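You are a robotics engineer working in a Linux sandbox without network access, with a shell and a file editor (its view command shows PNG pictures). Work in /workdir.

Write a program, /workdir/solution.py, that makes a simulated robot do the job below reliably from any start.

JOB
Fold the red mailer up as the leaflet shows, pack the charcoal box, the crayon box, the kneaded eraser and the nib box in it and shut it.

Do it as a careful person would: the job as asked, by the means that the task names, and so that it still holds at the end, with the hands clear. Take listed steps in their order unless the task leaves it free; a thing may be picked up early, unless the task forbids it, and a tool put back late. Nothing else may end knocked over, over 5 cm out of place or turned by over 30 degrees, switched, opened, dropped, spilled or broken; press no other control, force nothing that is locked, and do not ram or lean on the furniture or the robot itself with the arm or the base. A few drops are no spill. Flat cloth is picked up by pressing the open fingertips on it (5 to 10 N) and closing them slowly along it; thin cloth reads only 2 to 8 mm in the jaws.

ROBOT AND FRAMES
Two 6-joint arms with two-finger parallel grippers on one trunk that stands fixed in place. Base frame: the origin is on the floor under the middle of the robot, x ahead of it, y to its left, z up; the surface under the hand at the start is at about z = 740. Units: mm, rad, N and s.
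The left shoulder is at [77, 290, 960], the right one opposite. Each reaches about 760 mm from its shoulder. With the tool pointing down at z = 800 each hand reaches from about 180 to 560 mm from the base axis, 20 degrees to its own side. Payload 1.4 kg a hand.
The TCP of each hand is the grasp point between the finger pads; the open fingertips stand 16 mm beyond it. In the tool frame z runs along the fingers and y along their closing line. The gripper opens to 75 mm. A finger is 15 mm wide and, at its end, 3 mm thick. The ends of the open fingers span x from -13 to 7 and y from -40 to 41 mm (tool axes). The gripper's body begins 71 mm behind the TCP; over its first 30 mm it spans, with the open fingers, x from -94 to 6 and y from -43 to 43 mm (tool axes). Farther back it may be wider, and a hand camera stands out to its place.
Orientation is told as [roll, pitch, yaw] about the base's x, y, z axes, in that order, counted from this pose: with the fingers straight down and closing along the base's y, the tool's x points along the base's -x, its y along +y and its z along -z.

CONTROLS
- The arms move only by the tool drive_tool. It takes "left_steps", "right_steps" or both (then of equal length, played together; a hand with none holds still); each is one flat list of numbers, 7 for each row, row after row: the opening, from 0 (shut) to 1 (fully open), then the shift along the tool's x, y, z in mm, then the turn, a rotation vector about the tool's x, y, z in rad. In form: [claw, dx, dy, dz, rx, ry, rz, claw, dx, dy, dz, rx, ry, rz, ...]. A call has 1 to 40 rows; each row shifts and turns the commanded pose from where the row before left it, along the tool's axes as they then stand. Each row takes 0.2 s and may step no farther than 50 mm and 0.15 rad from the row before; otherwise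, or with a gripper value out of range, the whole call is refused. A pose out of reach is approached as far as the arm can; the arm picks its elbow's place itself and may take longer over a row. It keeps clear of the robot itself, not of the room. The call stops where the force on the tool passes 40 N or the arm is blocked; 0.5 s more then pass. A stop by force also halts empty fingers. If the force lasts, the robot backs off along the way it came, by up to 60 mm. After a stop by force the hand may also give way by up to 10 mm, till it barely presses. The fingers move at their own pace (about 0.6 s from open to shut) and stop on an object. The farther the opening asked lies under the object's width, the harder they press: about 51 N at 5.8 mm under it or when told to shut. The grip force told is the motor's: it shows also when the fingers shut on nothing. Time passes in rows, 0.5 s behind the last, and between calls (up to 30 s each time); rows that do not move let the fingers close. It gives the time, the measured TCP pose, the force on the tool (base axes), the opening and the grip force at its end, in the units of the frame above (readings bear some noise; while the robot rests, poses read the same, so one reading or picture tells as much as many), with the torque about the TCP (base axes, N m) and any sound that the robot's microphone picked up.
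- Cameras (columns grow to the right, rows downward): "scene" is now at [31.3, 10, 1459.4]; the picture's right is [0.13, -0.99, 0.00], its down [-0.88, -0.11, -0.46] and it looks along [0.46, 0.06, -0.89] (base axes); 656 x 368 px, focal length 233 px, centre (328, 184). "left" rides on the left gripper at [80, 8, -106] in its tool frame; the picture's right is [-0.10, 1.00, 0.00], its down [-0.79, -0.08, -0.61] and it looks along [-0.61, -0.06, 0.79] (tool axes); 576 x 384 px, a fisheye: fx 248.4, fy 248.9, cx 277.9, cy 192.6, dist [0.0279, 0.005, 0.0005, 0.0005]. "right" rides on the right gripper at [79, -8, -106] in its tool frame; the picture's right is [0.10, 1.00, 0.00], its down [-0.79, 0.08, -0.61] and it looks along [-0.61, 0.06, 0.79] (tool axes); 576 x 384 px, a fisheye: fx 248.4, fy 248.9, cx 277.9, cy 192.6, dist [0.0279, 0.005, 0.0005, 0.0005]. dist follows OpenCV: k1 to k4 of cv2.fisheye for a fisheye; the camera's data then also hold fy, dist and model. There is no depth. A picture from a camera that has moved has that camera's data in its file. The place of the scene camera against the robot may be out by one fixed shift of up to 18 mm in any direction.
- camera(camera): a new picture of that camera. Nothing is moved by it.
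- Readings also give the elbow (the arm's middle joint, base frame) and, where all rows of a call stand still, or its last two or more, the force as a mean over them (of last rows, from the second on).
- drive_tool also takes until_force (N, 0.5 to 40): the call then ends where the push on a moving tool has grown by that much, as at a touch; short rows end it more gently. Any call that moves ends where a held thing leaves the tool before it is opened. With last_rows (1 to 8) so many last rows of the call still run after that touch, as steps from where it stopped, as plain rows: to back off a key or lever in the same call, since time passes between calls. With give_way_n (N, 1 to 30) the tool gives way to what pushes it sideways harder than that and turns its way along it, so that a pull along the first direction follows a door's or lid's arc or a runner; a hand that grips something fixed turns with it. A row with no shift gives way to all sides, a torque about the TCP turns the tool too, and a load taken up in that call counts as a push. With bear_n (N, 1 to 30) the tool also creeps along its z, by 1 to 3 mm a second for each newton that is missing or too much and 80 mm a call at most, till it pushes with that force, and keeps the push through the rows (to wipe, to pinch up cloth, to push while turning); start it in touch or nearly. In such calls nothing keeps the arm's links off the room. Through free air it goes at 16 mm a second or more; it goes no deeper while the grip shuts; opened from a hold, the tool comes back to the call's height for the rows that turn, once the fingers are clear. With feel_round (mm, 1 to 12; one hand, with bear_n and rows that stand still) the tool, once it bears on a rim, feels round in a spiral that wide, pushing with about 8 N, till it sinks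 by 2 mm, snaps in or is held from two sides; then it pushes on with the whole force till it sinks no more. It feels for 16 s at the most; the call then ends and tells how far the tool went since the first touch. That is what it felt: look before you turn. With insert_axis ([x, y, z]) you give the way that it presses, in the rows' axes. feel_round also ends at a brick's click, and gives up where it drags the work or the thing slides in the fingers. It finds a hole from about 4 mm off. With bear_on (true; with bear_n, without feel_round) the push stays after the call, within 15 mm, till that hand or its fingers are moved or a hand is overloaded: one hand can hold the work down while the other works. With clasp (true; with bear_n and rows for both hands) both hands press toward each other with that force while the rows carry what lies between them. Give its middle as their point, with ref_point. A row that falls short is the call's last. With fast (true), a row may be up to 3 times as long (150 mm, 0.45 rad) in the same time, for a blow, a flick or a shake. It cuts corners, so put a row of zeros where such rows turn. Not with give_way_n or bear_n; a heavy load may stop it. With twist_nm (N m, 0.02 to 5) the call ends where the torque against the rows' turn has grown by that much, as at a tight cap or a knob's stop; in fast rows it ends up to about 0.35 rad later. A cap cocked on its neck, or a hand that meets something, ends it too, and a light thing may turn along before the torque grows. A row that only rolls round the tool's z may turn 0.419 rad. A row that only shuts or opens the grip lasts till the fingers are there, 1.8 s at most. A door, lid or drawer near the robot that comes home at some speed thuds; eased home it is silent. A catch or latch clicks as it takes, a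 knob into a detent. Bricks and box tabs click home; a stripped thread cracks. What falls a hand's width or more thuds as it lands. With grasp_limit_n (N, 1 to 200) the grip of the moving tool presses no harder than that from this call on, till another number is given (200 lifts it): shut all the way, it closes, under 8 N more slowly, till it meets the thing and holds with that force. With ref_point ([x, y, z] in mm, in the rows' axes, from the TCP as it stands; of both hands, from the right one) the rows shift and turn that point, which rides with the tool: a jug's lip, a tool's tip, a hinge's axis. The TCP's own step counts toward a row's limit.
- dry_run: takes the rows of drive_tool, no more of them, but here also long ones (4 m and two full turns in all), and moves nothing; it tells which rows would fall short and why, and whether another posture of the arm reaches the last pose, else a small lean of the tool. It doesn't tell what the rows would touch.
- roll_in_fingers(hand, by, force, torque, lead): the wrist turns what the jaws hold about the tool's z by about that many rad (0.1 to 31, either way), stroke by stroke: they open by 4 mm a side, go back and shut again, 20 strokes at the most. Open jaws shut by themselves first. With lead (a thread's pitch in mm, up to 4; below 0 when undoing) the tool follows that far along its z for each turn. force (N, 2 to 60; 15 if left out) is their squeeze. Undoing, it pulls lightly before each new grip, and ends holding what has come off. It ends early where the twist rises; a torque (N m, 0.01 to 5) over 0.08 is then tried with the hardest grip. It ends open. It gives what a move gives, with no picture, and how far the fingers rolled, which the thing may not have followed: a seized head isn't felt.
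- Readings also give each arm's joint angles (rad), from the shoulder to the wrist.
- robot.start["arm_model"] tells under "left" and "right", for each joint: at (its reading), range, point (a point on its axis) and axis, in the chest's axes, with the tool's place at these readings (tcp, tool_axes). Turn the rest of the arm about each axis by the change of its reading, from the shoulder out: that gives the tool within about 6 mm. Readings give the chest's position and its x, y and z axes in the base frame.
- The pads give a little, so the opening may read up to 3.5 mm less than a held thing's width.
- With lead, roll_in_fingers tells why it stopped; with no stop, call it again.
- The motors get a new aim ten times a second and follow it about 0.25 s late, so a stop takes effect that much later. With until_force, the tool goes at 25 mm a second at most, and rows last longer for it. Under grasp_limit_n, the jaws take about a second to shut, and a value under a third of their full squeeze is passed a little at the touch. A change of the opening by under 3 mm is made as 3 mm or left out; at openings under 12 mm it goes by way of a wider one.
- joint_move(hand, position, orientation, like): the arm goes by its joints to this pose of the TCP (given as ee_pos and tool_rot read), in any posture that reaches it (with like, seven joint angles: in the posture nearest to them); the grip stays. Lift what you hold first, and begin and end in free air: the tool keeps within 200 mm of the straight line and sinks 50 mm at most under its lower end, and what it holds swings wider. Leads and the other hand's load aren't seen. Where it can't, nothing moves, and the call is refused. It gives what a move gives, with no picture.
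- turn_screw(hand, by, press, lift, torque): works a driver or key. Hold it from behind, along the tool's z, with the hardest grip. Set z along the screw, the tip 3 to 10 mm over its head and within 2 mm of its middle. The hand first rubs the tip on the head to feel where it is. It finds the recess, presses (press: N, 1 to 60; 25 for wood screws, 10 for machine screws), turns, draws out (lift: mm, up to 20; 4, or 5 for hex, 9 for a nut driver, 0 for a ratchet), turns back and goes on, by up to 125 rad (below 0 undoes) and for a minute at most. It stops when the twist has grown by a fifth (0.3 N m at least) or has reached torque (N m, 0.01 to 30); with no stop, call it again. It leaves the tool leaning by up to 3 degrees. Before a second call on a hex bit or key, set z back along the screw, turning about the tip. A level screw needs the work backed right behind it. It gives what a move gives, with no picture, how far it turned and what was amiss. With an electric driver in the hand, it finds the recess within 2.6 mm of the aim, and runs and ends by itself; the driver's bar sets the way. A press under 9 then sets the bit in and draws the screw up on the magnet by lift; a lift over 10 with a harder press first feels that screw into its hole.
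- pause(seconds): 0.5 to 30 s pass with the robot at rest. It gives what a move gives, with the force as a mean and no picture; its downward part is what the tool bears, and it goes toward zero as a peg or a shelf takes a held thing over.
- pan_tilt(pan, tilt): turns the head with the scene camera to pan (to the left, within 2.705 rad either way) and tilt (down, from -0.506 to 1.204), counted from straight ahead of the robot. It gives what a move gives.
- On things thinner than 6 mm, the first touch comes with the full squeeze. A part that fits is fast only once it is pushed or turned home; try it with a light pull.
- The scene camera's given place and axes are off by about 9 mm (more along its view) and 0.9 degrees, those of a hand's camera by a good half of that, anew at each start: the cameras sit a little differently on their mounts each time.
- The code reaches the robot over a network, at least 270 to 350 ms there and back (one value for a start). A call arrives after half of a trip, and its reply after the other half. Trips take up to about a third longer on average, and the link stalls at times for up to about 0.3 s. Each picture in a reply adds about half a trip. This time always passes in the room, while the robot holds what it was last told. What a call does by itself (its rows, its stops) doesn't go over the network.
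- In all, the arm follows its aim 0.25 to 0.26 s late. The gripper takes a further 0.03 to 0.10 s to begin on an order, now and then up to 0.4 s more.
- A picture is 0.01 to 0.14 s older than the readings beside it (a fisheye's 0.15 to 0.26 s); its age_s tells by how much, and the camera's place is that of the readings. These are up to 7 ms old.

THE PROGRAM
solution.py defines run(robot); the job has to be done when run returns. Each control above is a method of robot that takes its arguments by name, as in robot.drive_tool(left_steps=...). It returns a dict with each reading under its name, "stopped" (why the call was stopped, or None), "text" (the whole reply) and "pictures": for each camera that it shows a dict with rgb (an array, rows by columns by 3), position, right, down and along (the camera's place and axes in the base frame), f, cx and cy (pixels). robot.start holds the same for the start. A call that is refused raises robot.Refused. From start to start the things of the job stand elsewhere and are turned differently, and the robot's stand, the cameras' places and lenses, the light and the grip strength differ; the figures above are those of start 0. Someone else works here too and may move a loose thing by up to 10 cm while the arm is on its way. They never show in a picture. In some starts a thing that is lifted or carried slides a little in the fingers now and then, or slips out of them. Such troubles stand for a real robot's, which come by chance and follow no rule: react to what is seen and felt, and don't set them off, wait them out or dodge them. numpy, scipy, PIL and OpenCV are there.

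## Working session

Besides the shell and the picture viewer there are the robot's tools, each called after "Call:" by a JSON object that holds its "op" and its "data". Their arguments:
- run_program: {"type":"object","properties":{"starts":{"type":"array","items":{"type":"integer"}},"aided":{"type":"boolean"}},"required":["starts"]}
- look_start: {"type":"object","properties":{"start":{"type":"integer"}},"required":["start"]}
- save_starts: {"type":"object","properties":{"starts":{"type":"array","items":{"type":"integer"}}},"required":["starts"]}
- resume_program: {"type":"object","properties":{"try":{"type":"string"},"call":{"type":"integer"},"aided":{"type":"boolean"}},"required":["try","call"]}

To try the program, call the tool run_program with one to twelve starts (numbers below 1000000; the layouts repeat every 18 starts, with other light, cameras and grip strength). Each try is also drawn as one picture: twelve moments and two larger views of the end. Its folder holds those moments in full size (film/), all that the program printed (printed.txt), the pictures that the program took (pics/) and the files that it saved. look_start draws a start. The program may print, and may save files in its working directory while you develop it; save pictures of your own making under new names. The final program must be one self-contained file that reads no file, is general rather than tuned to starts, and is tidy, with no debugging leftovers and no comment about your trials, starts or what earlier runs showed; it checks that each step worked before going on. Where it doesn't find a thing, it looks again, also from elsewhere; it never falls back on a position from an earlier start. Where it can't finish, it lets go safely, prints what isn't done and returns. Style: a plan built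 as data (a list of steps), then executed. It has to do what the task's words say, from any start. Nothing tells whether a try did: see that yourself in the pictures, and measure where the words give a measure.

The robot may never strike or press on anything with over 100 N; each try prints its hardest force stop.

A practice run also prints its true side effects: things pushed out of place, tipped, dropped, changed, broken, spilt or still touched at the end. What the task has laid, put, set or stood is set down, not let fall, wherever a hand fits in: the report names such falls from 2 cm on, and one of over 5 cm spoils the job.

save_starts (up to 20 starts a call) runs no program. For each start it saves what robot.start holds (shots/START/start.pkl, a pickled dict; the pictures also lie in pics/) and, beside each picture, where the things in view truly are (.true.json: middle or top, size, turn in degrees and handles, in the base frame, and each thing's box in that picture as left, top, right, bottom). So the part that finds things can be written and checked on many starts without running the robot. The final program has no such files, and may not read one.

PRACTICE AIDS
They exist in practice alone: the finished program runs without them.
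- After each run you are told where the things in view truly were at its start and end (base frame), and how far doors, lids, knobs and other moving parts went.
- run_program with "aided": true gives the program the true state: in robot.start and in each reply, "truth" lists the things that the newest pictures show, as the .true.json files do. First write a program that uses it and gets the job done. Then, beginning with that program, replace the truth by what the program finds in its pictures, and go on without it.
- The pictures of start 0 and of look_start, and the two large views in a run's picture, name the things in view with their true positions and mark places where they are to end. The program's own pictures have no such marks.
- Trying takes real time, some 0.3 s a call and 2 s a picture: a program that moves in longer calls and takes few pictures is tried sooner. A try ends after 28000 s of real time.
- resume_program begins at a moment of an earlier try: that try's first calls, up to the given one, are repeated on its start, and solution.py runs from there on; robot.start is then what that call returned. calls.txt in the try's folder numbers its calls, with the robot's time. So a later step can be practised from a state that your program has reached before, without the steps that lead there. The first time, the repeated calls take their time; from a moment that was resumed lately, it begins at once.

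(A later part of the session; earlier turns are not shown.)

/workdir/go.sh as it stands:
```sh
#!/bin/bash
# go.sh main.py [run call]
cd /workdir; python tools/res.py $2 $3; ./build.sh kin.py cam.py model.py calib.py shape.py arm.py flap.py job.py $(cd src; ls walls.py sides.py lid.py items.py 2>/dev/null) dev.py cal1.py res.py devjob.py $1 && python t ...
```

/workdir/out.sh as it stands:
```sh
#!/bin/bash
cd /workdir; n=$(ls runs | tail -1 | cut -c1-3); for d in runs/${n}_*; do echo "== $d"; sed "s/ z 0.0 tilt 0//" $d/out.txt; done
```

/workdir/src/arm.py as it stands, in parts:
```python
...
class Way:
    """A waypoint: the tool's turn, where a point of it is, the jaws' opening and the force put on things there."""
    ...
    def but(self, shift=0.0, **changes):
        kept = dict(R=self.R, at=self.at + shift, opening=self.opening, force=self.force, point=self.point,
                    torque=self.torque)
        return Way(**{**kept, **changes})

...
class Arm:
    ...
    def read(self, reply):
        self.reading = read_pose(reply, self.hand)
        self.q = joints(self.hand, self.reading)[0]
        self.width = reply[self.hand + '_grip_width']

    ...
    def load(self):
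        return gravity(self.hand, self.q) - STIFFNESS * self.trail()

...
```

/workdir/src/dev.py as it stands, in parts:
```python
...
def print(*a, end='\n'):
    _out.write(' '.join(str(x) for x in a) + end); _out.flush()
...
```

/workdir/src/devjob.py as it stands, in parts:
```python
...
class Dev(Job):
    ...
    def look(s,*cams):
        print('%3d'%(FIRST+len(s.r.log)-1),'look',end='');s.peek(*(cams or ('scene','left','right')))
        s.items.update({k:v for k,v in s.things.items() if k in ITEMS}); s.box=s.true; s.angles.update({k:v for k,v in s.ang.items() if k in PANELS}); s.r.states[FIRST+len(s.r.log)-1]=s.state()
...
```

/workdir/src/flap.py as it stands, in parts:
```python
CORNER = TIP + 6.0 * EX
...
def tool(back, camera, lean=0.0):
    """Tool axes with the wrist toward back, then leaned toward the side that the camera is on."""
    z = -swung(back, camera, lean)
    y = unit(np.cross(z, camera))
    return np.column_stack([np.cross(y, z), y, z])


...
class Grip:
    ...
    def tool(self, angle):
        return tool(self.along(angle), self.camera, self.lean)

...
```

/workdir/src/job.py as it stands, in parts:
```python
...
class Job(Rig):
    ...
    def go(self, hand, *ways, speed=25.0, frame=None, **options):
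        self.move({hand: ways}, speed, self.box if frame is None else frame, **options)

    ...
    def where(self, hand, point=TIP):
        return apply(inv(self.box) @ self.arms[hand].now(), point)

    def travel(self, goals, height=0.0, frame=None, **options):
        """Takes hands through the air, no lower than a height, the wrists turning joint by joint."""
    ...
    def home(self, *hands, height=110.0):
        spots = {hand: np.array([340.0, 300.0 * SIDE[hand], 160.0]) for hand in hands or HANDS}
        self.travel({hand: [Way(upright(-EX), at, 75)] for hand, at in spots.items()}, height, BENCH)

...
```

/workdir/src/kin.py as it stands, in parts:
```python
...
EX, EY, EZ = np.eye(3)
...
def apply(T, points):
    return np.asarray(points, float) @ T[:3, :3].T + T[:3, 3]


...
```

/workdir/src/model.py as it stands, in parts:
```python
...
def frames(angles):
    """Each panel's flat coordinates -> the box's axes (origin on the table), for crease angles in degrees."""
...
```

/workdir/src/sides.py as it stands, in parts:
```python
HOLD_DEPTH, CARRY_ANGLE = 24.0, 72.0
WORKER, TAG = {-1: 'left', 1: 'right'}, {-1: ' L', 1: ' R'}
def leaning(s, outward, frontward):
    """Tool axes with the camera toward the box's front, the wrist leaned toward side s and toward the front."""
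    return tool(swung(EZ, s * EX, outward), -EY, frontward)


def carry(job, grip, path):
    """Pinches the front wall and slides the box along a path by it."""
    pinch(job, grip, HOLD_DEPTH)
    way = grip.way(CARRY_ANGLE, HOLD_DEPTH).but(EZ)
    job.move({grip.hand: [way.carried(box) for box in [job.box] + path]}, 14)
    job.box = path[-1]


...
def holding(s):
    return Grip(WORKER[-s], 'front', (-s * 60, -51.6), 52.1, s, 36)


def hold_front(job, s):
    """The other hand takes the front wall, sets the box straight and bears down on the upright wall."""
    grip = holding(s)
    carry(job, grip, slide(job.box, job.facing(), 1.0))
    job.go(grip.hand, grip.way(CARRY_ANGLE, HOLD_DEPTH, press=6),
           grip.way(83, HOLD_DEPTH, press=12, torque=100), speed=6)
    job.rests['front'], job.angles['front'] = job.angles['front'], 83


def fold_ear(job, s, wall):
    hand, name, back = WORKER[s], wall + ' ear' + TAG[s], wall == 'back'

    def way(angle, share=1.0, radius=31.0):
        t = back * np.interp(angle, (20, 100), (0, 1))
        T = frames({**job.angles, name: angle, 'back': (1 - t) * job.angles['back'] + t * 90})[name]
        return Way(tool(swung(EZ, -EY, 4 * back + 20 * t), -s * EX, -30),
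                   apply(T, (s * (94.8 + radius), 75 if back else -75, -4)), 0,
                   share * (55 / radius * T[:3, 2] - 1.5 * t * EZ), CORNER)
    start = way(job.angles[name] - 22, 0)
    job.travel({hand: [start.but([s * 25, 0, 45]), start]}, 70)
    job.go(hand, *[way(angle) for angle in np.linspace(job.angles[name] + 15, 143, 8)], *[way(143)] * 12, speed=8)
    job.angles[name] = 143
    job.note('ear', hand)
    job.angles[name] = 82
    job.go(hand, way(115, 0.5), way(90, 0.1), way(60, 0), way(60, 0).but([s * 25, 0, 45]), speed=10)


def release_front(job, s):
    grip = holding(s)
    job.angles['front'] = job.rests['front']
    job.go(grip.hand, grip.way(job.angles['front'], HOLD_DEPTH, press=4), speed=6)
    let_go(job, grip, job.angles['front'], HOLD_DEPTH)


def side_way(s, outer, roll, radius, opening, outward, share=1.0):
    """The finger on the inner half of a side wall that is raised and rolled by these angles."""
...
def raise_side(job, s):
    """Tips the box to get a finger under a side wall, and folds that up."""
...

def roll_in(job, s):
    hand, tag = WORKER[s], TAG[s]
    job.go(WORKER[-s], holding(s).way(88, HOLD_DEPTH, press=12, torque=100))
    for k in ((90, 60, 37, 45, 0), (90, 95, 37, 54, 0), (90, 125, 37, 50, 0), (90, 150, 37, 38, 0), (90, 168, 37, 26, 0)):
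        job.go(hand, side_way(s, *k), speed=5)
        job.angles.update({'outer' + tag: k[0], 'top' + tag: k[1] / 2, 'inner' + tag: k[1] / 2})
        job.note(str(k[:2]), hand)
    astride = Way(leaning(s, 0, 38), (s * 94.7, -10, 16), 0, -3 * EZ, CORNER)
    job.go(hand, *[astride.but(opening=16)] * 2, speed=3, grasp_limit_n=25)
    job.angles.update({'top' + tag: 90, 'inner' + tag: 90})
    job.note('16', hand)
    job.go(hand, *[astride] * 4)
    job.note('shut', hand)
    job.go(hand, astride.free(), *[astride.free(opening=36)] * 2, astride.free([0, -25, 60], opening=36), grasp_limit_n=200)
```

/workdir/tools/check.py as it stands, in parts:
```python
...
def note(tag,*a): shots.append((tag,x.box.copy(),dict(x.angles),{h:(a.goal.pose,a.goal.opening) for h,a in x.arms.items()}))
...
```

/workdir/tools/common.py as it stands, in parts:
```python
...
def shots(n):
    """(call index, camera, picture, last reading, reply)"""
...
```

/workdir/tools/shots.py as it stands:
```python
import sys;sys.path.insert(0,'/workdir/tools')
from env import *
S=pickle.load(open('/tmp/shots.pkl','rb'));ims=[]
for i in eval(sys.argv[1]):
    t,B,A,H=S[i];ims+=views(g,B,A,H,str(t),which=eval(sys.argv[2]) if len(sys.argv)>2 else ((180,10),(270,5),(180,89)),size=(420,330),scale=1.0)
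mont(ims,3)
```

```bash
cd /workdir && cat runs/044_start1/out.txt | tail -30; echo; cat runs/045_start1/out.txt; echo; cat runs/046_start1/out.txt; ls runs/046_start1 runs/046_start1/pics; python - <<'E'
import json,glob
f=sorted(glob.glob('/workdir/shots/1/pics/*scene*.true.json'))[0]
print(open(f).read()[:5000])
E
```

```text
102 look  | box [-0. -2.  1.] z 0.0 tilt 0 {'front': 83.1}
106 ear r [ 74.1 -37.3  24.9] goal [ 72.4 -32.7  27.4] F [-2.  -0.8 -1.4] w 0.0  | box [ 0.  0. -0.] z 0.0 tilt 0 {'front ear R': 149.8}
108 look  | box [ 0.  0. -0.] z 0.0 tilt 0 {'front ear R': 84.9}
111 ear r [76.3 30.6 19. ] goal [72.4 29.7 24.9] F [-1.4  1.  -0.8] w 0.0  | box [ 1.  0. -0.] z 0.0 tilt 0 {'back ear R': 133.8}
113 look  | box [ 1.  0. -0.] z 0.0 tilt 0 {'back ear R': 75.2}
118 up r [ 88.7 -14.6  91.5] goal [ 86.7 -10.7  95.3] F [-1.2  0.2  0.7] w 10.0  | box [ 1.  4. -1.] z 0.0 tilt 0 {'back ear R': 90.1, 'front ear R': 90.1, 'inner R': 8.2, 'top R': 10.3, 'outer R': 90.5}
119 look  | box [ 1.  4. -1.] z 0.0 tilt 0 {}
123 (90, 60) r [ 63.6 -13.9  77.4] goal [ 63.4 -10.   80.4] F [-1.4  0.7 -2.6] w 44.8  | box [ 0.  0. -0.] z 0.0 tilt 0 {'front': 87.5, 'inner R': 16.8, 'top R': 44.4}
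125 (90, 95) r [ 57.2 -12.8  54.1] goal [ 56.  -10.   57.5] F [ 0.5  0.  -2.3] w 53.6  | box [ 0.  0. -0.] z 0.0 tilt 0 {'inner R': 30.5, 'top R': 69.6}
127 (90, 125) r [ 53.8 -16.6  31.8] goal [ 60.8 -10.   37.7] F [ 0.8 -0.5 -1.6] w 50.0  | box [ 0.  0. -0.] z 0.0 tilt 0 {'back ear R': 88.7, 'inner R': 55.1, 'top R': 74.5, 'outer R': 87.2}
129 (90, 150) r [ 70.6 -15.9  18.4] goal [ 71.6 -10.   25. ] F [ 2.1 -0.3 -1.9] w 38.1  | box [ 0.  0. -0.] z 0.0 tilt 0 {'inner R': 85.7, 'top R': 70.5}
131 (90, 168) r [ 79.  -16.7  14. ] goal [ 82.1 -10.   19.4] F [ 3.3  0.1 -2.2] w 26.3  | box [ 1.  0. -0.] z 0.0 tilt 0 {'inner R': 100.2, 'top R': 68.5}
133 16 r [ 93.1 -16.8   8.8] goal [ 94.7 -10.   16. ] F [ 0.8 -0.4  0.2] w 14.1  | box [ 1.  0. -0.] z 0.0 tilt 0 {'inner R': 105.5, 'top R': 66.7}
135 shut r [ 95.4 -16.3   8.7] goal [ 94.7 -10.   16. ] F [ 0.4 -0.5 -0.2] w 8.9  | box [ 1.  0. -0.] z 0.0 tilt 0 {'inner R': 112.8}
137 look  | box [ 1.  0. -0.] z 0.0 tilt 0 {'back ear R': 79.1, 'front ear R': 84.9, 'inner R': 63.3, 'top R': 39.4, 'outer R': 51.1}

134 up r [ 94.7 -17.7  22.9] goal [94.7 -8.  34. ] F [ 1.1 -1.3  5.6] w 11.8  | box [ 1. -1. -0.] z 1.0 tilt 0 {'inner R': 112.7, 'top R': 62.6}
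     [89.9, 62.6, 112.7, 79.4]
136 shut r [ 96.4 -16.7  24.4] goal [94.7 -8.  34. ] F [0.5 0.  3.3] w 9.2  | box [ 1. -1. -0.] z 1.0 tilt 0 {'inner R': 116.8}
     [90.3, 62.8, 116.8, 79.4]
138 slid r [ 95.8 -15.6  11.5] goal [94.7 -8.  16. ] F [  0.4   0.9 -14.3] w 9.2  | box [ 1. -1. -0.] z 0.0 tilt 0 {'inner R': 113.8, 'top R': 66.1}
     [90.1, 66.1, 113.8, 79.4]
140 open r [ 94.1 -12.2  10.9] goal [94.7 -8.  11.5] F [0.7 0.6 0.6] w 14.4  | box [ 1. -1. -0.] z 0.0 tilt 0 {'inner R': 110.6, 'top R': 62.9}
     [89.7, 62.9, 110.6, 79.4]
142 up r [ 94.  -11.4  27.8] goal [94.7 -8.  34. ] F [ 0.8 -1.5  4. ] w 12.9  | box [ 1. -1. -0.] z 1.0 tilt 0 {'top R': 60.3}
     [89.7, 60.3, 111.8, 79.4]
144 shut r [ 96.9 -10.6  28.5] goal [94.7 -8.  34. ] F [ 0.5 -1.   3.5] w 8.5  | box [ 1. -1. -0.] z 1.0 tilt 0 {'inner R': 117.1, 'top R': 62.6}
     [90.3, 62.6, 117.1, 79.4]
146 slid r [99.9 -9.9 21.2] goal [94.7 -8.  16. ] F [ -0.7   2.4 -26.7] w 9.2  | box [ 1. -1. -0.] z 0.0 tilt 0 {'inner R': 112.6, 'top R': 67.3}
     [90.4, 67.3, 112.6, 79.4]
148 open r [94.  -8.4 21.5] goal [94.7 -8.  21.2] F [0.1 0.1 0.4] w 14.1  | box [ 1. -1. -0.] z 0.0 tilt 0 {'inner R': 109.0, 'top R': 63.7}
     [89.5, 63.7, 109.0, 79.4]

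134 up r [ 91.7 -21.4  28.1] goal [ 94.7 -20.   32. ] F [ 0.8 -0.3  2.2] w 17.4  | box [ 1. -1. -0.] z 0.0 tilt 0 {'inner R': 102.3, 'top R': 62.1}
     [89.0, 62.1, 102.3, 79.4, 87.7]
136 shut r [ 95.1 -21.1  29.9] goal [ 94.7 -20.   32. ] F [ 0.1  0.1 -4.2] w 8.9  | box [ 1. -1. -0.] z 0.0 tilt 0 {'inner R': 115.0, 'top R': 64.8}
     [90.2, 64.8, 115.0, 79.4, 87.7]
138 left r [ 95.8 -20.7  30. ] goal [ 94.7 -20.   32. ] F [ 0.1  0.1 -4.2] w 8.9  | box [ 1. -1. -0.] z 1.0 tilt 0 {'front': 80.7}
     [90.2, 64.7, 115.1, 79.4, 80.7]
140 pushed l [-116.    55.    97.2] goal [-115.   45.   95.] F [ 0.5 -0.8 -1.3] w 0.0  | box [ 0. -2.  1.] z 1.0 tilt 0 {'lid': 5.0, 'wing L': 6.2, 'back': 87.7}
142 pushed r [ 95.6 -20.8  29.9] goal [ 94.7 -20.   32. ] F [ 0.1  0.3 -4.4] w 8.9  | box [ 0. -2.  1.] z 1.0 tilt 0 {}
     [90.2, 64.4, 115.4, 87.7, 80.7]
144 10 r [ 97.3 -19.5  30.7] goal [ 94.7 -20.   30. ] F [ -0.1   0.8 -11.1] w 8.9  | box [ 0. -2.  1.] z 1.0 tilt 0 {}
     [90.2, 64.4, 115.4, 87.9, 80.7]
146 slid r [ 99.  -23.    8.2] goal [ 94.7 -20.   18. ] F [  0.5  -1.7 -13.4] w 9.2  | box [ 2. -5.  1.] z 1.0 tilt 0 {'lid': 2.1, 'wing L': 3.4, 'inner R': 112.9, 'top R': 67.0}
     [90.1, 67.0, 112.9, 89.0, 80.9]
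148 open r [ 99.3 -23.4   4.1] goal [ 94.7 -20.    8.2] F [ 0.2 -0.1  1.6] w 20.4  | box [ 7. -6.  2.] z 1.0 tilt 0 {'wing L': 1.2, 'inner R': 107.5, 'top R': 60.3}
     [89.4, 60.3, 107.5, 88.8, 79.7]
150 free r [ 99.5 -23.4   4.1] goal [ 94.7 -20.    8.2] F [ 0.2 -0.1  1.7] w 20.4  | box [ 7. -6.  3.] z 0.0 tilt 0 {}
     [89.4, 60.3, 107.6, 89.1, 79.6]
runs/046_start1:
calls.txt
film
film.png
log.pkl
out.txt
pics
printed.txt
solution.py
states.pkl

runs/046_start1/pics:
176_right.json
176_right.png
178_right.json
178_right.png
180_right.json
180_right.png
183_left.json
183_left.png
184_scene.json
184_scene.png
185_right.json
185_right.png
187_right.json
187_right.png
189_right.json
189_right.png
191_right.json
191_right.png
193_right.json
193_right.png
{"time_s": 0.0, "things": [{"name": "red mailer", "centre": [377.0, 3.0, 741.0], "size": [196.0, 103.0, 3.0], "yaw": -87.0, "tilt": 0, "foot_top_z": [740.0, 743.0], "box": [302, 184, 373, 218]}, {"name": "charcoal box", "centre": [542.0, 316.0, 748.0], "size": [82.0, 32.0, 16.0], "yaw": -117.0, "tilt": 0, "foot_top_z": [740.0, 756.0]}, {"name": "red mailer inside", "top": [381.0, 3.0, 743.0], "size": [152.0, 76.0], "yaw": -87.0}, {"name": "crayon box", "centre": [357.0, -305.0, 748.0], "size": [70.0, 30.0, 16.0], "yaw": -44.0, "tilt": 0, "foot_top_z": [740.0, 756.0], "box": [436, 200, 461, 221]}, {"name": "kneaded eraser", "centre": [378.0, 283.0, 748.0], "size": [42.0, 32.0, 16.0], "yaw": 107.0, "tilt": 0, "foot_top_z": [740.0, 756.0], "box": [232, 189, 248, 205]}, {"name": "nib box", "centre": [585.0, -254.0, 748.0], "size": [52.0, 26.0, 16.0], "yaw": 97.0, "tilt": 0, "foot_top_z": [740.0, 756.0]}, {"name": "red mailer right front ear", "centre": [306.0, -118.0, 741.0], "handles": [[311.0, -135.0, 741.0]], "moves": "turns",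 "axis": [-1.0, -0.05, 0.0], "pivot": [303.0, -95.0, 741.0], "now": -0.0, "shut_open": [90.0, 0.0], "box": [372, 217, 391, 235]}, {"name": "red mailer left front ear", "centre": [295.0, 117.0, 741.0], "handles": [[298.0, 134.0, 741.0]], "moves": "turns", "axis": [1.0, 0.05, 0.0], "pivot": [294.0, 94.0, 741.0], "now": -0.0, "shut_open": [90.0, 0.0], "box": [285, 219, 303, 236]}, {"name": "red mailer left wall top", "centre": [370.0, 158.0, 741.0], "moves": "turns", "axis": [1.0, 0.05, 0.0], "pivot": [370.0, 154.0, 741.0], "now": -0.0, "shut_open": [90.0, 0.0], "box": [281, 186, 285, 218]}, {"name": "red mailer left inner wall", "centre": [368.0, 187.0, 741.0], "handles": [[367.0, 205.0, 741.0]], "moves": "turns", "axis": [1.0, 0.05, 0.0], "pivot": [369.0, 161.0, 741.0], "now": 0.0, "shut_open": [90.0, 0.0], "box": [262, 186, 283, 218]}, {"name": "red mailer left outer wall", "centre": [371.0, 128.0, 741.0], "moves": "turns", "axis": [1.0, 0.05, 0.0], "pivot": [372.0, 101.0, 741.0], "now": -0.0, "shut_open": [90.0, 0.0], "box": [283, 185, 303, 219]}, {"name": "red mailer right outer wall", "centre": [383.0, -122.0, 741.0], "moves": "turns", "axis": [-1.0, -0.05, 0.0], "pivot": [382.0, -95.0, 741.0], "now": -0.0, "shut_open": [90.0, 0.0], "box": [370, 183, 393, 217]}, {"name": "red mailer right wall top", "centre": [384.0, -152.0, 741.0], "moves": "turns", "axis": [-1.0, -0.05, 0.0], "pivot": [384.0, -148.0, 741.0], "now": -0.0, "shut_open": [90.0, 0.0], "box": [388, 184, 395, 215]}, {"name": "red mailer right inner wall", "centre": [386.0, -180.0, 741.0], "handles": [[386.0, -199.0, 741.0]], "moves": "turns", "axis": [-1.0, -0.05, 0.0], "pivot": [384.0, -155.0, 741.0], "now": 0.0, "shut_open": [90.0, 0.0], "box": [390, 184, 413, 215]}, {"name": "red mailer front wall", "centre":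 [299.0, -1.0, 741.0], "moves": "turns", "axis": [-0.05, 1.0, 0.0], "pivot": [325.0, 1.0, 741.0], "now": 0.0, "shut_open": [90.0, 0.0], "box": [302, 217, 374, 237]}, {"name": "red mailer left back ear", "centre": [448.0, 124.0, 741.0], "handles": [[443.0, 141.0, 741.0]], "moves": "turns", "axis": [1.0, 0.05, 0.0], "pivot": [451.0, 102.0, 741.0], "now": 0.0, "shut_open": [90.0, 0.0], "box": [288, 171, 305, 185]}]}
```

```bash
cd /workdir && cat > src/m6.py <<'E'
def main(job):
    s,hand,other=1,'right','left'
    W=lambda z,w,F=0,o=0,fx=0:Way(leaning(s,o,30),(s*94.7,-20,z),w,(fx,0,-F),CORNER)
    def rep(t): job.note(t,hand);print('    ',[job.ang.get(k) for k in('outer R','top R','inner R','back','front')])
    g=holding(s);R=g.tool(90)
    P=lambda x,y,z,w=0:Way(R,(-s*x,y,z),w,point=CORNER)
    job.go(other,P(115,85,95),P(165,90,95),P(165,-30,95),g.way(82,-20,30))
    job.go(other,g.way(82,24,30),*[g.way(82,24)]*3,g.way(91,24,press=12,torque=100),speed=7);rep('held')
    job.go(hand,W(30,0,10),speed=3);rep('10')
    job.go(hand,W(24,0,18),W(18,0,18),W(18,0,18),speed=3);rep('slid')
    z=job.where(hand,CORNER)[2] if not hasattr(job,'mock') else 15
    job.go(hand,W(z,0),W(z,20),W(z,20));rep('open')
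E
./go.sh m6.py 46 142; sed -n 138,146p runs/046_start1/calls.txt | cut -c1-150
```

```text
1 card left row 0/15 4 f+2 wing L go
4 card right row 3/7 0 f+2 top R go
5 card right row 0/9 0 f+2 inner R go
ok 5 calls 14 s
138 340.9 s drive_tool
139 341.2 s camera
140 344.1 s drive_tool
141 344.4 s camera
142 344.9 s camera
143 345.4 s camera
144 346.9 s drive_tool
145 347.2 s camera
146 349.6 s drive_tool
```

Call:
{"op": "resume_program", "data": {"try": "046_start1", "call": 142, "aided": true}}

```text
start 1: the program ran to its end; ended at 362 s after 9 calls; force stops 0; side effects: kit box front is still touched; picture: runs/047_start1/film.png
truly, at the start (base frame, mm): red mailer middle [377.0, 3.0, 741.0], turned -87.0 degrees; charcoal box middle [542.0, 316.0, 748.0], turned -117.0 degrees; red mailer inside top [381.0, 3.0, 743.0], turned -87.0 degrees; crayon box middle [357.0, -305.0, 748.0], turned -44.0 degrees; kneaded eraser middle [378.0, 283.0, 748.0], turned 107.0 degrees; nib box middle [585.0, -254.0, 748.0], turned 97.0 degrees; red mailer right front ear middle [306.0, -118.0, 741.0], turned to -0.0 degrees (shut 90.0, open 0.0); red mailer left front ear middle [295.0, 117.0, 741.0], turned to -0.0 degrees (shut 90.0, open 0.0); red mailer left wall top middle [370.0, 158.0, 741.0], turned to -0.0 degrees (shut 90.0, open 0.0); red mailer left inner wall middle [368.0, 187.0, 741.0], turned to 0.0 degrees (shut 90.0, open 0.0); red mailer left outer wall middle [371.0, 128.0, 741.0], turned to -0.0 degrees (shut 90.0, open 0.0); red mailer right outer wall middle [383.0, -122.0, 741.0], turned to -0.0 degrees (shut 90.0, open 0.0); red mailer right wall top middle [384.0, -152.0, 741.0], turned to -0.0 degrees (shut 90.0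, open 0.0); red mailer right inner wall middle [386.0, -180.0, 741.0], turned to 0.0 degrees (shut 90.0, open 0.0); red mailer front wall middle [299.0, -1.0, 741.0], turned to 0.0 degrees (shut 90.0, open 0.0); red mailer left back ear middle [448.0, 124.0, 741.0], turned to 0.0 degrees (shut 90.0, open 0.0)
truly, at the end (base frame, mm): red mailer middle [447.0, -9.0, 741.0], turned -91.0 degrees; charcoal box middle [542.0, 316.0, 748.0], turned -117.0 degrees; red mailer inside top [451.0, -9.0, 743.0], turned -91.0 degrees; crayon box middle [347.0, -384.0, 748.0], turned 0.0 degrees; kneaded eraser middle [375.0, 294.0, 748.0], turned 179.0 degrees; nib box middle [546.0, -372.0, 748.0], turned 30.0 degrees; red mailer right front ear middle [416.0, -103.0, 767.0], turned to 89.5 degrees (shut 90.0, open 0.0); red mailer right outer wall middle [445.0, -107.0, 768.0], turned to 89.8 degrees (shut 90.0, open 0.0); red mailer right inner wall middle [445.0, -100.0, 771.0], turned to 106.7 degrees (shut 90.0, open 0.0); red mailer right wall top middle [445.0, -104.0, 796.0], turned to 72.2 degrees (shut 90.0, open 0.0); red mailer left front ear middle [398.0, 109.0, 767.0], turned to 0.1 degrees (shut 90.0, open 0.0); red mailer right back ear middle [475.0, -105.0, 768.0], turned to 89.5 degrees (shut 90.0, open 0.0); red mailer front wall middle [395.0, -8.0, 768.0], turned to 90.1 degrees (shut 90.0, open 0.0); red mailer left outer wall middle [450.0, 116.0, 742.0], turned to 0.9 degrees (shut 90.0, open 0.0); red mailer left wall top middle [450.0, 146.0, 742.0], turned to 1.3 degrees (shut 90.0, open 0.0); red mailer right lid wing middle [500.0, -116.0, 845.0], turned to 0.0 degrees (shut 90.0, open 0.0)
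truly, parts that move: red mailer right front ear turns from 90 (shut) to 0 (open) degrees: -0 at the start, -0 to 89.8 on the way, 89.5 at the end; red mailer left front ear turns from 90 (shut) to 0 (open) degrees: -0 at the start, -0 to 0.1 on the way, 0.1 at the end; red mailer left wall top turns from 90 (shut) to 0 (open) degrees: -0 at the start, -0 to 1.3 on the way, 1.3 at the end; red mailer left inner wall turns from 90 (shut) to 0 (open) degrees: 0 at the start, 0 to 0 on the way, 0 at the end; red mailer left outer wall turns from 90 (shut) to 0 (open) degrees: -0 at the start, -0 to 0.9 on the way, 0.9 at the end; red mailer right outer wall turns from 90 (shut) to 0 (open) degrees: -0 at the start, -0 to 90.3 on the way, 89.8 at the end; red mailer right wall top turns from 90 (shut) to 0 (open) degrees: -0 at the start, -0 to 73.4 on the way, 72.2 at the end; red mailer right inner wall turns from 90 (shut) to 0 (open) degrees: 0 at the start, 0 to 115.8 on the way, 106.7 at the end
```

```bash
cd /workdir && ./out.sh
```

```text
== runs/047_start1
144 held r [ 96.3 -20.4  29.8] goal [ 94.7 -20.   32. ] F [ 0.2  0.  -3.8] w 8.9  | box [ 1.  0. -0.] {'front': 89.9}
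     [90.3, 64.0, 115.8, 79.4, 89.9]
146 10 r [ 95.6 -20.4  30.8] goal [ 94.7 -20.   30. ] F [ -0.1   0.9 -11.2] w 8.9  | box [ 1.  0. -0.] {}
     [90.3, 64.0, 115.8, 79.4, 89.9]
148 slid r [ 97.8 -18.4  11.5] goal [ 94.7 -20.   18. ] F [  0.4  -1.8 -13.9] w 9.2  | box [ 1.  0. -0.] {'inner R': 106.8, 'top R': 73.4}
     [89.8, 73.4, 106.8, 79.4, 90.0]
150 open r [ 96.7 -19.1   8.5] goal [ 94.7 -20.   11.5] F [ 0.5 -0.4  2. ] w 20.0  | box [ 1.  0. -0.] {}
     [89.8, 72.2, 106.7, 79.4, 90.1]
```

```bash
cd /workdir && cat > src/m6.py <<'E'
def main(job):
    s,hand,other=1,'right','left'
    W=lambda z,w,F=0,o=0,fx=0:Way(leaning(s,o,30),(s*94.7,-20,z),w,(fx,0,-F),CORNER)
    def rep(t): job.note(t,hand);print('    ',[job.ang.get(k) for k in('outer R','top R','inner R','back','front')])
    job.go(hand,W(12,30),W(12,30));rep('wide')
    job.go(hand,W(70,30),speed=10);job.note('up',hand,hand,'scene');rep('up')
    P=lambda z,F=0:Way(leaning(s,0,25),(s*92.5,-5,z),0,(0,0,-F),CORNER)
    job.go(hand,P(70),P(70),P(64));rep('above')
    for F in (4,10,16,24):
        job.go(hand,*([P(58)] if F==4 else []),P(56,F),P(56,F),speed=3);rep('F%d'%F)
    job.go(hand,P(56),P(80));job.note('up',hand,hand,'scene','left');rep('off')
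E
./go.sh m6.py 47 150
```

```text
ok 8 calls 15 s
```

Call:
{"op": "resume_program", "data": {"try": "047_start1", "call": 150, "aided": true}}

```text
start 1: the program ran to its end; ended at 383 s after 21 calls; force stops 0; side effects: kit box front is still touched; kit box flap is still touched; picture: runs/048_start1/film.png
truly, at the start (base frame, mm): red mailer middle [377.0, 3.0, 741.0], turned -87.0 degrees; charcoal box middle [542.0, 316.0, 748.0], turned -117.0 degrees; red mailer inside top [381.0, 3.0, 743.0], turned -87.0 degrees; crayon box middle [357.0, -305.0, 748.0], turned -44.0 degrees; kneaded eraser middle [378.0, 283.0, 748.0], turned 107.0 degrees; nib box middle [585.0, -254.0, 748.0], turned 97.0 degrees; red mailer right front ear middle [306.0, -118.0, 741.0], turned to -0.0 degrees (shut 90.0, open 0.0); red mailer left front ear middle [295.0, 117.0, 741.0], turned to -0.0 degrees (shut 90.0, open 0.0); red mailer left wall top middle [370.0, 158.0, 741.0], turned to -0.0 degrees (shut 90.0, open 0.0); red mailer left inner wall middle [368.0, 187.0, 741.0], turned to 0.0 degrees (shut 90.0, open 0.0); red mailer left outer wall middle [371.0, 128.0, 741.0], turned to -0.0 degrees (shut 90.0, open 0.0); red mailer right outer wall middle [383.0, -122.0, 741.0], turned to -0.0 degrees (shut 90.0, open 0.0); red mailer right wall top middle [384.0, -152.0, 741.0], turned to -0.0 degrees (shut 90.0, open 0.0); red mailer right inner wall middle [386.0, -180.0, 741.0], turned to 0.0 degrees (shut 90.0, open 0.0); red mailer front wall middle [299.0, -1.0, 741.0], turned to 0.0 degrees (shut 90.0, open 0.0); red mailer left back ear middle [448.0, 124.0, 741.0], turned to 0.0 degrees (shut 90.0, open 0.0)
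truly, at the end (base frame, mm): red mailer middle [447.0, -9.0, 741.0], turned -91.0 degrees; charcoal box middle [542.0, 316.0, 748.0], turned -117.0 degrees; red mailer inside top [451.0, -9.0, 743.0], turned -91.0 degrees; crayon box middle [347.0, -384.0, 748.0], turned 0.0 degrees; kneaded eraser middle [375.0, 294.0, 748.0], turned 179.0 degrees; nib box middle [546.0, -372.0, 748.0], turned 30.0 degrees; red mailer right wall top middle [445.0, -104.0, 794.0], turned to 92.6 degrees (shut 90.0, open 0.0); red mailer left front ear middle [398.0, 109.0, 767.0], turned to 0.1 degrees (shut 90.0, open 0.0); red mailer right inner wall middle [445.0, -100.0, 768.0], turned to 86.6 degrees (shut 90.0, open 0.0); red mailer right outer wall middle [445.0, -108.0, 768.0], turned to 89.5 degrees (shut 90.0, open 0.0); red mailer right lid wing middle [502.0, -116.0, 845.0], turned to 0.0 degrees (shut 90.0, open 0.0); red mailer front wall middle [396.0, -8.0, 768.0], turned to 90.3 degrees (shut 90.0, open 0.0); red mailer right front ear middle [416.0, -104.0, 767.0], turned to 89.4 degrees (shut 90.0, open 0.0); red mailer right back ear middle [475.0, -105.0, 767.0], turned to 89.4 degrees (shut 90.0, open 0.0); red mailer left outer wall middle [450.0, 116.0, 742.0], turned to 0.9 degrees (shut 90.0, open 0.0); red mailer left wall top middle [450.0, 146.0, 742.0], turned to 1.3 degrees (shut 90.0, open 0.0)
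truly, parts that move: red mailer right front ear turns from 90 (shut) to 0 (open) degrees: -0 at the start, -0 to 90 on the way, 89.4 at the end; red mailer left front ear turns from 90 (shut) to 0 (open) degrees: -0 at the start, -0 to 0.1 on the way, 0.1 at the end; red mailer left wall top turns from 90 (shut) to 0 (open) degrees: -0 at the start, -0 to 1.3 on the way, 1.3 at the end; red mailer left inner wall turns from 90 (shut) to 0 (open) degrees: 0 at the start, 0 to 0 on the way, 0 at the end; red mailer left outer wall turns from 90 (shut) to 0 (open) degrees: -0 at the start, -0 to 0.9 on the way, 0.9 at the end; red mailer right outer wall turns from 90 (shut) to 0 (open) degrees: -0 at the start, -0 to 90.5 on the way, 89.5 at the end; red mailer right wall top turns from 90 (shut) to 0 (open) degrees: -0 at the start, -0 to 94 on the way, 92.6 at the end; red mailer right inner wall turns from 90 (shut) to 0 (open) degrees: 0 at the start, 0 to 115.8 on the way, 86.6 at the end
```

```bash
cd /workdir && ./out.sh
```

```text
== runs/048_start1
151 wide r [ 98.6 -17.8   8.7] goal [ 94.7 -20.   12. ] F [ 0.1 -0.8  2.4] w 30.0  | box [ 1.  0. -0.] {}
     [89.8, 72.1, 106.8, 79.4, 90.1]
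153 up r [ 98.4 -17.1  69.5] goal [ 94.7 -20.   70. ] F [ 0.2 -0.8  2.2] w 30.0  | box [ 1.  0. -0.] {}
155 up r [ 98.4 -17.1  69.5] goal [ 94.7 -20.   70. ] F [ 0.2 -0.8  2.2] w 30.0  | box [ 1.  0. -0.] {}
     [89.8, 72.0, 106.9, 79.4, 90.1]
157 above r [96.6 -4.2 60.2] goal [92.5 -5.  64. ] F [-0.1 -0.   0.5] w 8.1  | box [ 1.  0. -0.] {}
     [89.8, 71.8, 107.0, 79.4, 90.1]
159 F4 r [93.7 -4.5 58.3] goal [92.5 -5.  56. ] F [-0.3  0.7 -6.1] w 0.4  | box [ 1.  0. -0.] {'inner R': 102.9, 'top R': 76.1}
     [89.7, 76.1, 102.9, 79.4, 90.1]
TEXT ['heard: click']
161 F10 r [95.7 -2.9 57.6] goal [92.5 -5.  56. ] F [ -0.1   0.3 -11.2] w 0.4  | box [ 1.  0. -0.] {'inner R': 96.3, 'top R': 82.9}
     [90.4, 82.9, 96.3, 79.4, 90.1]
163 F16 r [95.1 -1.5 58.6] goal [92.5 -5.  56. ] F [ -0.1   0.  -17.4] w 0.4  | box [ 1.  0. -0.] {'inner R': 88.3, 'top R': 91.9}
     [90.4, 91.9, 88.3, 79.4, 90.1]
165 F24 r [96.7 -4.1 55.4] goal [92.5 -5.  56. ] F [ -0.1  -0.3 -24.2] w 0.4  | box [ 1.  0. -0.] {'inner R': 86.5, 'top R': 94.0}
     [90.5, 94.0, 86.5, 79.4, 90.1]
167 up r [97.  -6.2 77.6] goal [92.5 -5.  80. ] F [ 0.2 -0.4  2.3] w 0.4  | box [ 1.  0. -0.] {}
170 off r [97.  -6.2 77.6] goal [92.5 -5.  80. ] F [ 0.2 -0.4  2.3] w 0.4  | box [ 1.  0. -0.] {}
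     [89.5, 92.6, 86.6, 79.4, 90.3]
```

```bash
cd /workdir && python - <<'E'
import re
p='src/sides.py';s=open(p).read()
s=s.replace("""    way = grip.way(CARRY_ANGLE, HOLD_DEPTH).but(EZ)
""","""    way = grip.way(max(CARRY_ANGLE, job.angles['front']), HOLD_DEPTH).but(EZ)
""")
s=s.replace("""    job.go(grip.hand, grip.way(CARRY_ANGLE, HOLD_DEPTH, press=6),""","""    job.go(grip.hand, grip.way(max(CARRY_ANGLE, job.angles['front']), HOLD_DEPTH, press=6),""")
s=s.replace("""    job.go(hand, *[way(angle) for angle in np.linspace(job.angles[name] + 15, 143, 8)], *[way(143)] * 12, speed=8)
    job.angles[name] = 143
""","""    most = 154 if back else 143
    job.go(hand, *[way(angle) for angle in np.linspace(job.angles[name] + 15, most, 8)], *[way(most)] * 16, speed=8)
    job.angles[name] = most
""")
i=s.index('def roll_in')
s=s[:i]+'''def roll_in(job, s):
    """Rolls the inner wall over the ears, then strokes the shut hem down so that its tabs enter their slots."""
    hand, tag = WORKER[s], TAG[s]
    job.go(WORKER[-s], holding(s).way(90, HOLD_DEPTH, press=12, torque=100))
    job.go(hand, *[side_way(s, 90, *k, 0) for k in ((60, 37, 45), (95, 37, 54), (125, 36, 50), (150, 34, 38), (168, 30, 26))],
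           speed=5)
    job.angles.update({'top' + tag: 72, 'inner' + tag: 108, 'front': 90, 'back': 87})
    job.note('168', hand)

    def astride(z, opening, press=0.0):
        return Way(leaning(s, 0, 34), (s * 94.7, -15, z), opening, -press * EZ, CORNER)
    job.go(hand, astride(28, 17), astride(33, 17), *[astride(33, 0)] * 6, astride(31, 0, 12), astride(26, 0, 22),
           *[astride(21, 0, 22)] * 2, speed=3, grasp_limit_n=13)
    job.note('slid', hand)
    job.go(hand, astride(20, 0), *[astride(20, 30)] * 3, astride(72, 30), speed=12, grasp_limit_n=200)
    job.note('off', hand)


def press_home(job, s):
    hand = WORKER[s]

    def way(z, press=0.0):
        return Way(leaning(s, 0, 28), (s * 93, -10, z), 0, -press * EZ, CORNER)
    job.go(hand, *[way(72)] * 3, way(62), way(55), *[way(55, 24)] * 2, speed=4)
    job.note('pressed', hand)
    job.go(hand, way(56), way(80))
    job.angles.update({'top' + TAG[s]: 90, 'inner' + TAG[s]: 90})
    job.rests['front'] = 84


def square_back(job, s):
    """Nudges the back wall upright from behind, so that its ears lie low enough for the side wall to roll over."""
    def way(x, y):
        return Way(holding(-s).tool(90), (s * x, y, 95), 0, point=CORNER)
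    behind = apply(frames(job.angles)['lid'], (0, 145, 0))[1] + 25
    job.travel({WORKER[s]: [way(170, -20), way(170, behind), way(113, behind)]}, 95)
    job.go(WORKER[s], way(113, 40), way(113, 40), speed=6)
    job.note('square', WORKER[s], 'scene', WORKER[s])
    job.angles['back'] = 88
    job.go(WORKER[s], way(115, 80), way(170, 85), way(170, -20))
'''
open(p,'w').write(s)
E
cat > src/m5.py <<'E'
def main(job):
    hold_front(job,1);job.look('left','scene')
    for w in ('front','back'): fold_ear(job,1,w);job.look('right')
    job.home('right');release_front(job,1);job.home('left');job.look()
    hold_front(job,-1);job.look('right','scene')
    for w in ('front','back'): fold_ear(job,-1,w);job.look('left')
    square_back(job,-1);job.look()
    raise_side(job,-1);job.look();roll_in(job,-1);press_home(job,-1);job.home('left');job.look()
    release_front(job,-1);job.home('right');job.look()
    hold_front(job,1);job.look('left','scene')
    raise_side(job,1);job.look();roll_in(job,1);press_home(job,1);job.home('right');job.look()
E
./go.sh m5.py 43 98
```

```text
26 card left row 34/35 3 f-3 tuck square_back
27 card left row 3/10 2 f+2 wing L square_back
28 card left row 0/10 2 f-2 wing L square_back
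34 card left row 12/18 0 body inner L roll_in
35 card left row 18/22 0 f-2 top L roll_in
36 card left row 6/16 0 f-2 top L roll_in
38 card left row 8/9 6 f-3 tuck press_home
53 card right row 12/18 0 body inner R roll_in
54 card right row 18/22 0 f+2 top R roll_in
55 card right row 0/16 0 f+2 top R roll_in
57 card right row 8/9 6 f+3 tuck press_home
ok 58 calls 213 s
```

```bash
cd /workdir && sed -i 's/    job.go(hand, way(56), way(80))/    job.go(hand, way(56), way(80).but(-25 * EY))/; s/return Way(leaning(s, 0, 28), (s \* 93, -10, z)/return Way(leaning(s, 0, 28), (s * 93, -14, z)/; s/(0, 145, 0))\[1\] + 25/(0, 145, 0))[1] + 32/; s/way(115, 80), way(170, 85)/way(115, 88), way(170, 90)/' src/sides.py && ./go.sh m5.py 43 98; python - <<'E'
import pickle
for i,s in enumerate(pickle.load(open('/tmp/shots.pkl','rb'))): print(i,s[0],end='; ')
E
python tools/shots.py 4,9
```

```text
26 card left row 34/35 6 f-3 tuck square_back
27 card left row 3/11 2 f-2 wing L square_back
28 card left row 0/10 2 f-2 wing L square_back
34 card left row 12/18 0 body inner L roll_in
35 card left row 18/22 0 f-2 top L roll_in
36 card left row 6/16 0 f-2 top L roll_in
53 card right row 12/18 0 body inner R roll_in
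54 card right row 18/22 0 f+2 top R roll_in
55 card right row 0/16 0 f+2 top R roll_in
ok 58 calls 214 s
0 ear; 1 ear; 2 ear; 3 ear; 4 square; 5 up; 6 168; 7 slid; 8 off; 9 pressed; 10 up; 11 168; 12 slid; 13 off; 14 pressed; 
```

View /workdir/pics/t.png

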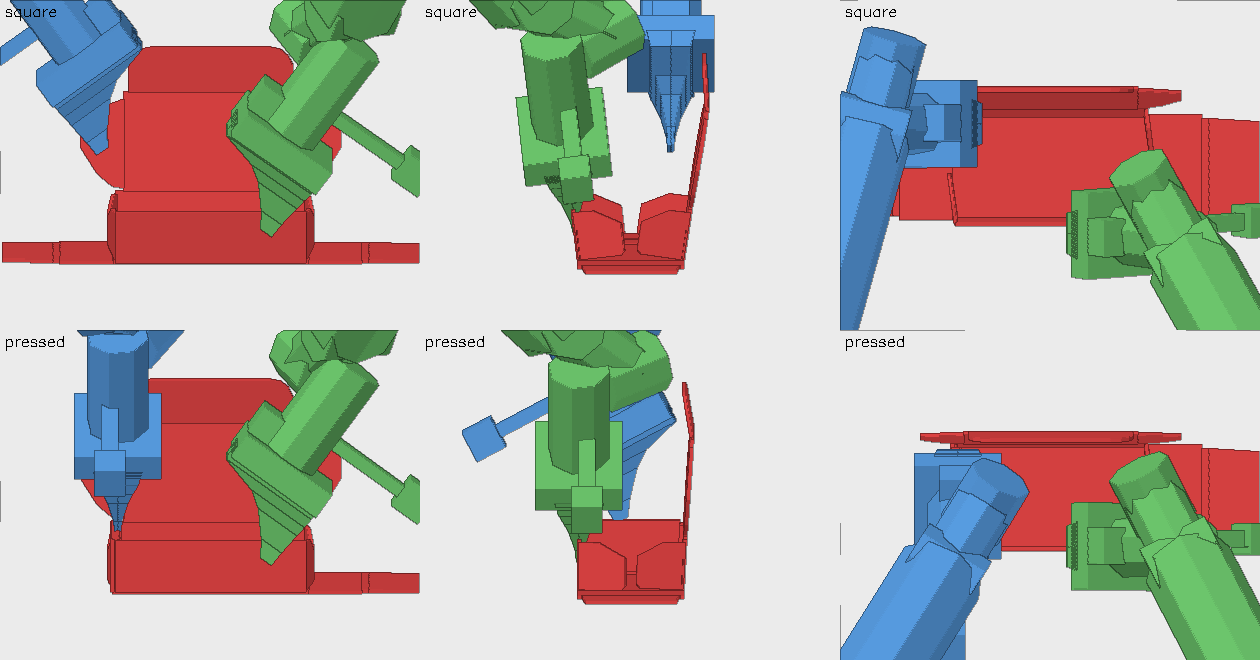

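```bash
cd /workdir && sed -i 's/return Way(holding(-s).tool(90), (s \* x, y, 95)/return Way(tool(EZ, s * EX, 50), (s * x, y, 95)/' src/sides.py && ./go.sh m5.py 43 98
```

```text
27 card left row 3/11 5 f-2 wing L square_back
28 card left row 0/10 5 f-2 wing L square_back
34 card left row 12/18 0 body inner L roll_in
35 card left row 18/22 0 f-2 top L roll_in
36 card left row 6/16 0 f-2 top L roll_in
53 card right row 12/18 0 body inner R roll_in
54 card right row 18/22 0 f+2 top R roll_in
55 card right row 0/16 0 f+2 top R roll_in
ok 58 calls 214 s
```

Call:
{"op": "resume_program", "data": {"try": "043_start1", "call": 98, "aided": true}}

```text
start 1: the program ran to its end; ended at 442 s after 78 calls; force stops 0; side effects: none; picture: runs/049_start1/film.png
truly, at the start (base frame, mm): red mailer middle [377.0, 3.0, 741.0], turned -87.0 degrees; charcoal box middle [542.0, 316.0, 748.0], turned -117.0 degrees; red mailer inside top [381.0, 3.0, 743.0], turned -87.0 degrees; crayon box middle [357.0, -305.0, 748.0], turned -44.0 degrees; kneaded eraser middle [378.0, 283.0, 748.0], turned 107.0 degrees; nib box middle [585.0, -254.0, 748.0], turned 97.0 degrees; red mailer right front ear middle [306.0, -118.0, 741.0], turned to -0.0 degrees (shut 90.0, open 0.0); red mailer left front ear middle [295.0, 117.0, 741.0], turned to -0.0 degrees (shut 90.0, open 0.0); red mailer left wall top middle [370.0, 158.0, 741.0], turned to -0.0 degrees (shut 90.0, open 0.0); red mailer left inner wall middle [368.0, 187.0, 741.0], turned to 0.0 degrees (shut 90.0, open 0.0); red mailer left outer wall middle [371.0, 128.0, 741.0], turned to -0.0 degrees (shut 90.0, open 0.0); red mailer right outer wall middle [383.0, -122.0, 741.0], turned to -0.0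 degrees (shut 90.0, open 0.0); red mailer right wall top middle [384.0, -152.0, 741.0], turned to -0.0 degrees (shut 90.0, open 0.0); red mailer right inner wall middle [386.0, -180.0, 741.0], turned to 0.0 degrees (shut 90.0, open 0.0); red mailer front wall middle [299.0, -1.0, 741.0], turned to 0.0 degrees (shut 90.0, open 0.0); red mailer left back ear middle [448.0, 124.0, 741.0], turned to 0.0 degrees (shut 90.0, open 0.0)
truly, at the end (base frame, mm): red mailer middle [386.0, -42.0, 741.0], turned -91.0 degrees; charcoal box middle [542.0, 316.0, 748.0], turned -117.0 degrees; red mailer inside top [390.0, -42.0, 743.0], turned -91.0 degrees; crayon box middle [347.0, -384.0, 748.0], turned 0.0 degrees; kneaded eraser middle [375.0, 294.0, 748.0], turned 179.0 degrees; nib box middle [546.0, -372.0, 748.0], turned 30.0 degrees; red mailer left front ear middle [316.0, 76.0, 757.0], turned to 0.7 degrees (shut 90.0, open 0.0); red mailer front wall middle [314.0, -41.0, 758.0], turned to 38.9 degrees (shut 90.0, open 0.0); red mailer left outer wall middle [387.0, 83.0, 742.0], turned to 0.0 degrees (shut 90.0, open 0.0); red mailer left wall top middle [388.0, 113.0, 742.0], turned to 0.2 degrees (shut 90.0, open 0.0); red mailer left inner wall middle [388.0, 142.0, 742.0], turned to 0.0 degrees (shut 90.0, open 0.0); red mailer left back ear middle [431.0, 72.0, 768.0], turned to 30.1 degrees (shut 90.0, open 0.0); red mailer left lid wing middle [451.0, 63.0, 844.0], turned to 1.2 degrees (shut 90.0, open 0.0); red mailer right inner wall middle [383.0, -226.0, 742.0], turned to 0.0 degrees (shut 90.0, open 0.0); red mailer lid middle [450.0, -43.0, 844.0], turned to -0.1 degrees (shut 90.0, open 0.0); red mailer right lid wing middle [449.0, -149.0, 844.0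], turned to 0.0 degrees (shut 90.0, open 0.0)
truly, parts that move: red mailer right front ear turns from 90 (shut) to 0 (open) degrees: -0 at the start, -0 to 149.8 on the way, 68.5 at the end; red mailer left front ear turns from 90 (shut) to 0 (open) degrees: -0 at the start, -1.6 to 0.7 on the way, 0.7 at the end; red mailer left wall top turns from 90 (shut) to 0 (open) degrees: -0 at the start, -0 to 0.2 on the way, 0.2 at the end; red mailer left inner wall turns from 90 (shut) to 0 (open) degrees: 0 at the start, 0 to 0 on the way, 0 at the end; red mailer left outer wall turns from 90 (shut) to 0 (open) degrees: -0 at the start, -0 to 0.2 on the way, 0 at the end; red mailer right outer wall turns from 90 (shut) to 0 (open) degrees: -0 at the start, -0 to 3.8 on the way, 0 at the end; red mailer right wall top turns from 90 (shut) to 0 (open) degrees: -0 at the start, -0.1 to -0 on the way, -0 at the end; red mailer right inner wall turns from 90 (shut) to 0 (open) degrees: 0 at the start, 0 to 0 on the way, 0 at the end
```

```bash
cd /workdir && ./out.sh
```

```text
== runs/049_start1
102 look  | box [-0. -0.  1.] {'front': 82.6}
106 ear r [ 72.9 -36.9  25.5] goal [ 72.4 -32.9  27.5] F [-1.9 -0.7 -1.6] w 0.0  | box [ 0.  0. -0.] {'front ear R': 149.8}
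108 look  | box [ 0.  0. -0.] {'front ear R': 86.0}
111 ear r [74.1 35.2 18.9] goal [68.7 34.4 24.9] F [-2.   1.8 -1.8] w 0.0  | box [ 0.  0. -0.] {'back': 77.3, 'back ear R': 141.0}
113 look  | box [ 0.  0. -0.] {'back ear R': 80.8}
119 look  | box [-0. -2. -0.] {}
126 look  | box [ 10. -24.  -2.] z 1.0 tilt 0 {'front': 41.9, 'front ear R': 66.8}
130 ear l [-72.1 -65.   29.2] goal [-72.4 -54.4  33.4] F [ 0.6  0.1 -0.7] w 0.0  | box [ 4.  0. -1.] {'front': 38.0, 'front ear R': 68.6}
132 look  | box [ 4.  0. -1.] {'back': 72.8}
135 ear l [-89.   54.3  20.5] goal [-68.7  34.4  24.9] F [ 3.5 -1.4  0. ] w 0.0  | box [ 6.  0. -2.] {'back': 92.5, 'back ear L': 56.9}
137 look  | box [ -0. -14.   6.] z 1.0 tilt 0 {'back ear L': 30.2}
140 square l [-113.4   46.5   96.1] goal [-113.   40.   95.] F [ 0.3 -0.8 -0.9] w 0.0  | box [-1. -3.  2.] {'wing L': 6.1}
143 look  | box [-1. -3.  2.] z 1.0 tilt 0 {'wing L': 1.2}
150 up l [-78.2 -12.   95.2] goal [-86.7 -10.7  95.3] F [-0.1 -0.2  0.5] w 10.0  | box [12.  3.  0.] {'back': 85.0}
151 look  | box [12.  3.  0.] {}
156 168 l [-114.4  -32.7    2.8] goal [-83.5 -10.   26.2] F [-1.1 -0.   1. ] w 25.9  | box [  8. -17.  -3.] {}
158 slid l [-118.2  -41.8    2.9] goal [-94.7 -15.   21. ] F [ -0.    1.1 -20.9] w 0.0  | box [  7. -17.  -3.] z 1.0 tilt 0 {}
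160 off l [-98.5 -13.1  71.6] goal [-94.7 -15.   72. ] F [-0.3 -0.9  2.1] w 30.0  | box [  8. -17.  -4.] {}
162 pressed l [-146.2  -76.9    0.2] goal [-93. -14.  55.] F [-0.5 -0.9 -2.8] w 0.0  | box [  8. -18.  -3.] {}
165 look  | box [ 10. -18.  -3.] {'back': 83.1, 'front ear L': 0.7}
172 look  | box [ 1. -5. -2.] {}
TEXT ["left hand out of reach, approached as far as the arm can: row 21 (row 21: the arm would meet the robot's body; short by 14.0 mm and 0.087 rad)"]
^^^^^^^^^^^^^
  File "solution.py", line 768, in carry
    pinch(job, grip, HOLD_DEPTH)
    ~~~~~^^^^^^^^^^^^^^^^^^^^^^^
  File "solution.py", line 976, in pinch
    job.travel({grip.hand: [grip.way(angle, -30, 32), grip.way(angle, -5, 32)]}, height)
    ~~~~~~~~~~^^^^^^^^^^^^^^^^^^^^^^^^^^^^^^^^^^^^^^^^^^^^^^^^^^^^^^^^^^^^^^^^^^^^^^^^^^
  File "solution.py", line 652, in travel
    self.move(paths, 40.0, **options)
    ~~~~~~~~~^^^^^^^^^^^^^^^^^^^^^^^^
  File "solution.py", line 1097, in move
    try: Job.move(s,*a,**k)
         ~~~~~~~~^^^^^^^^^^
  File "solution.py", line 512, in move
    raise Trouble('a move was cut short: ' + why)
<run_path>.Trouble: a move was cut short: out of reach
```

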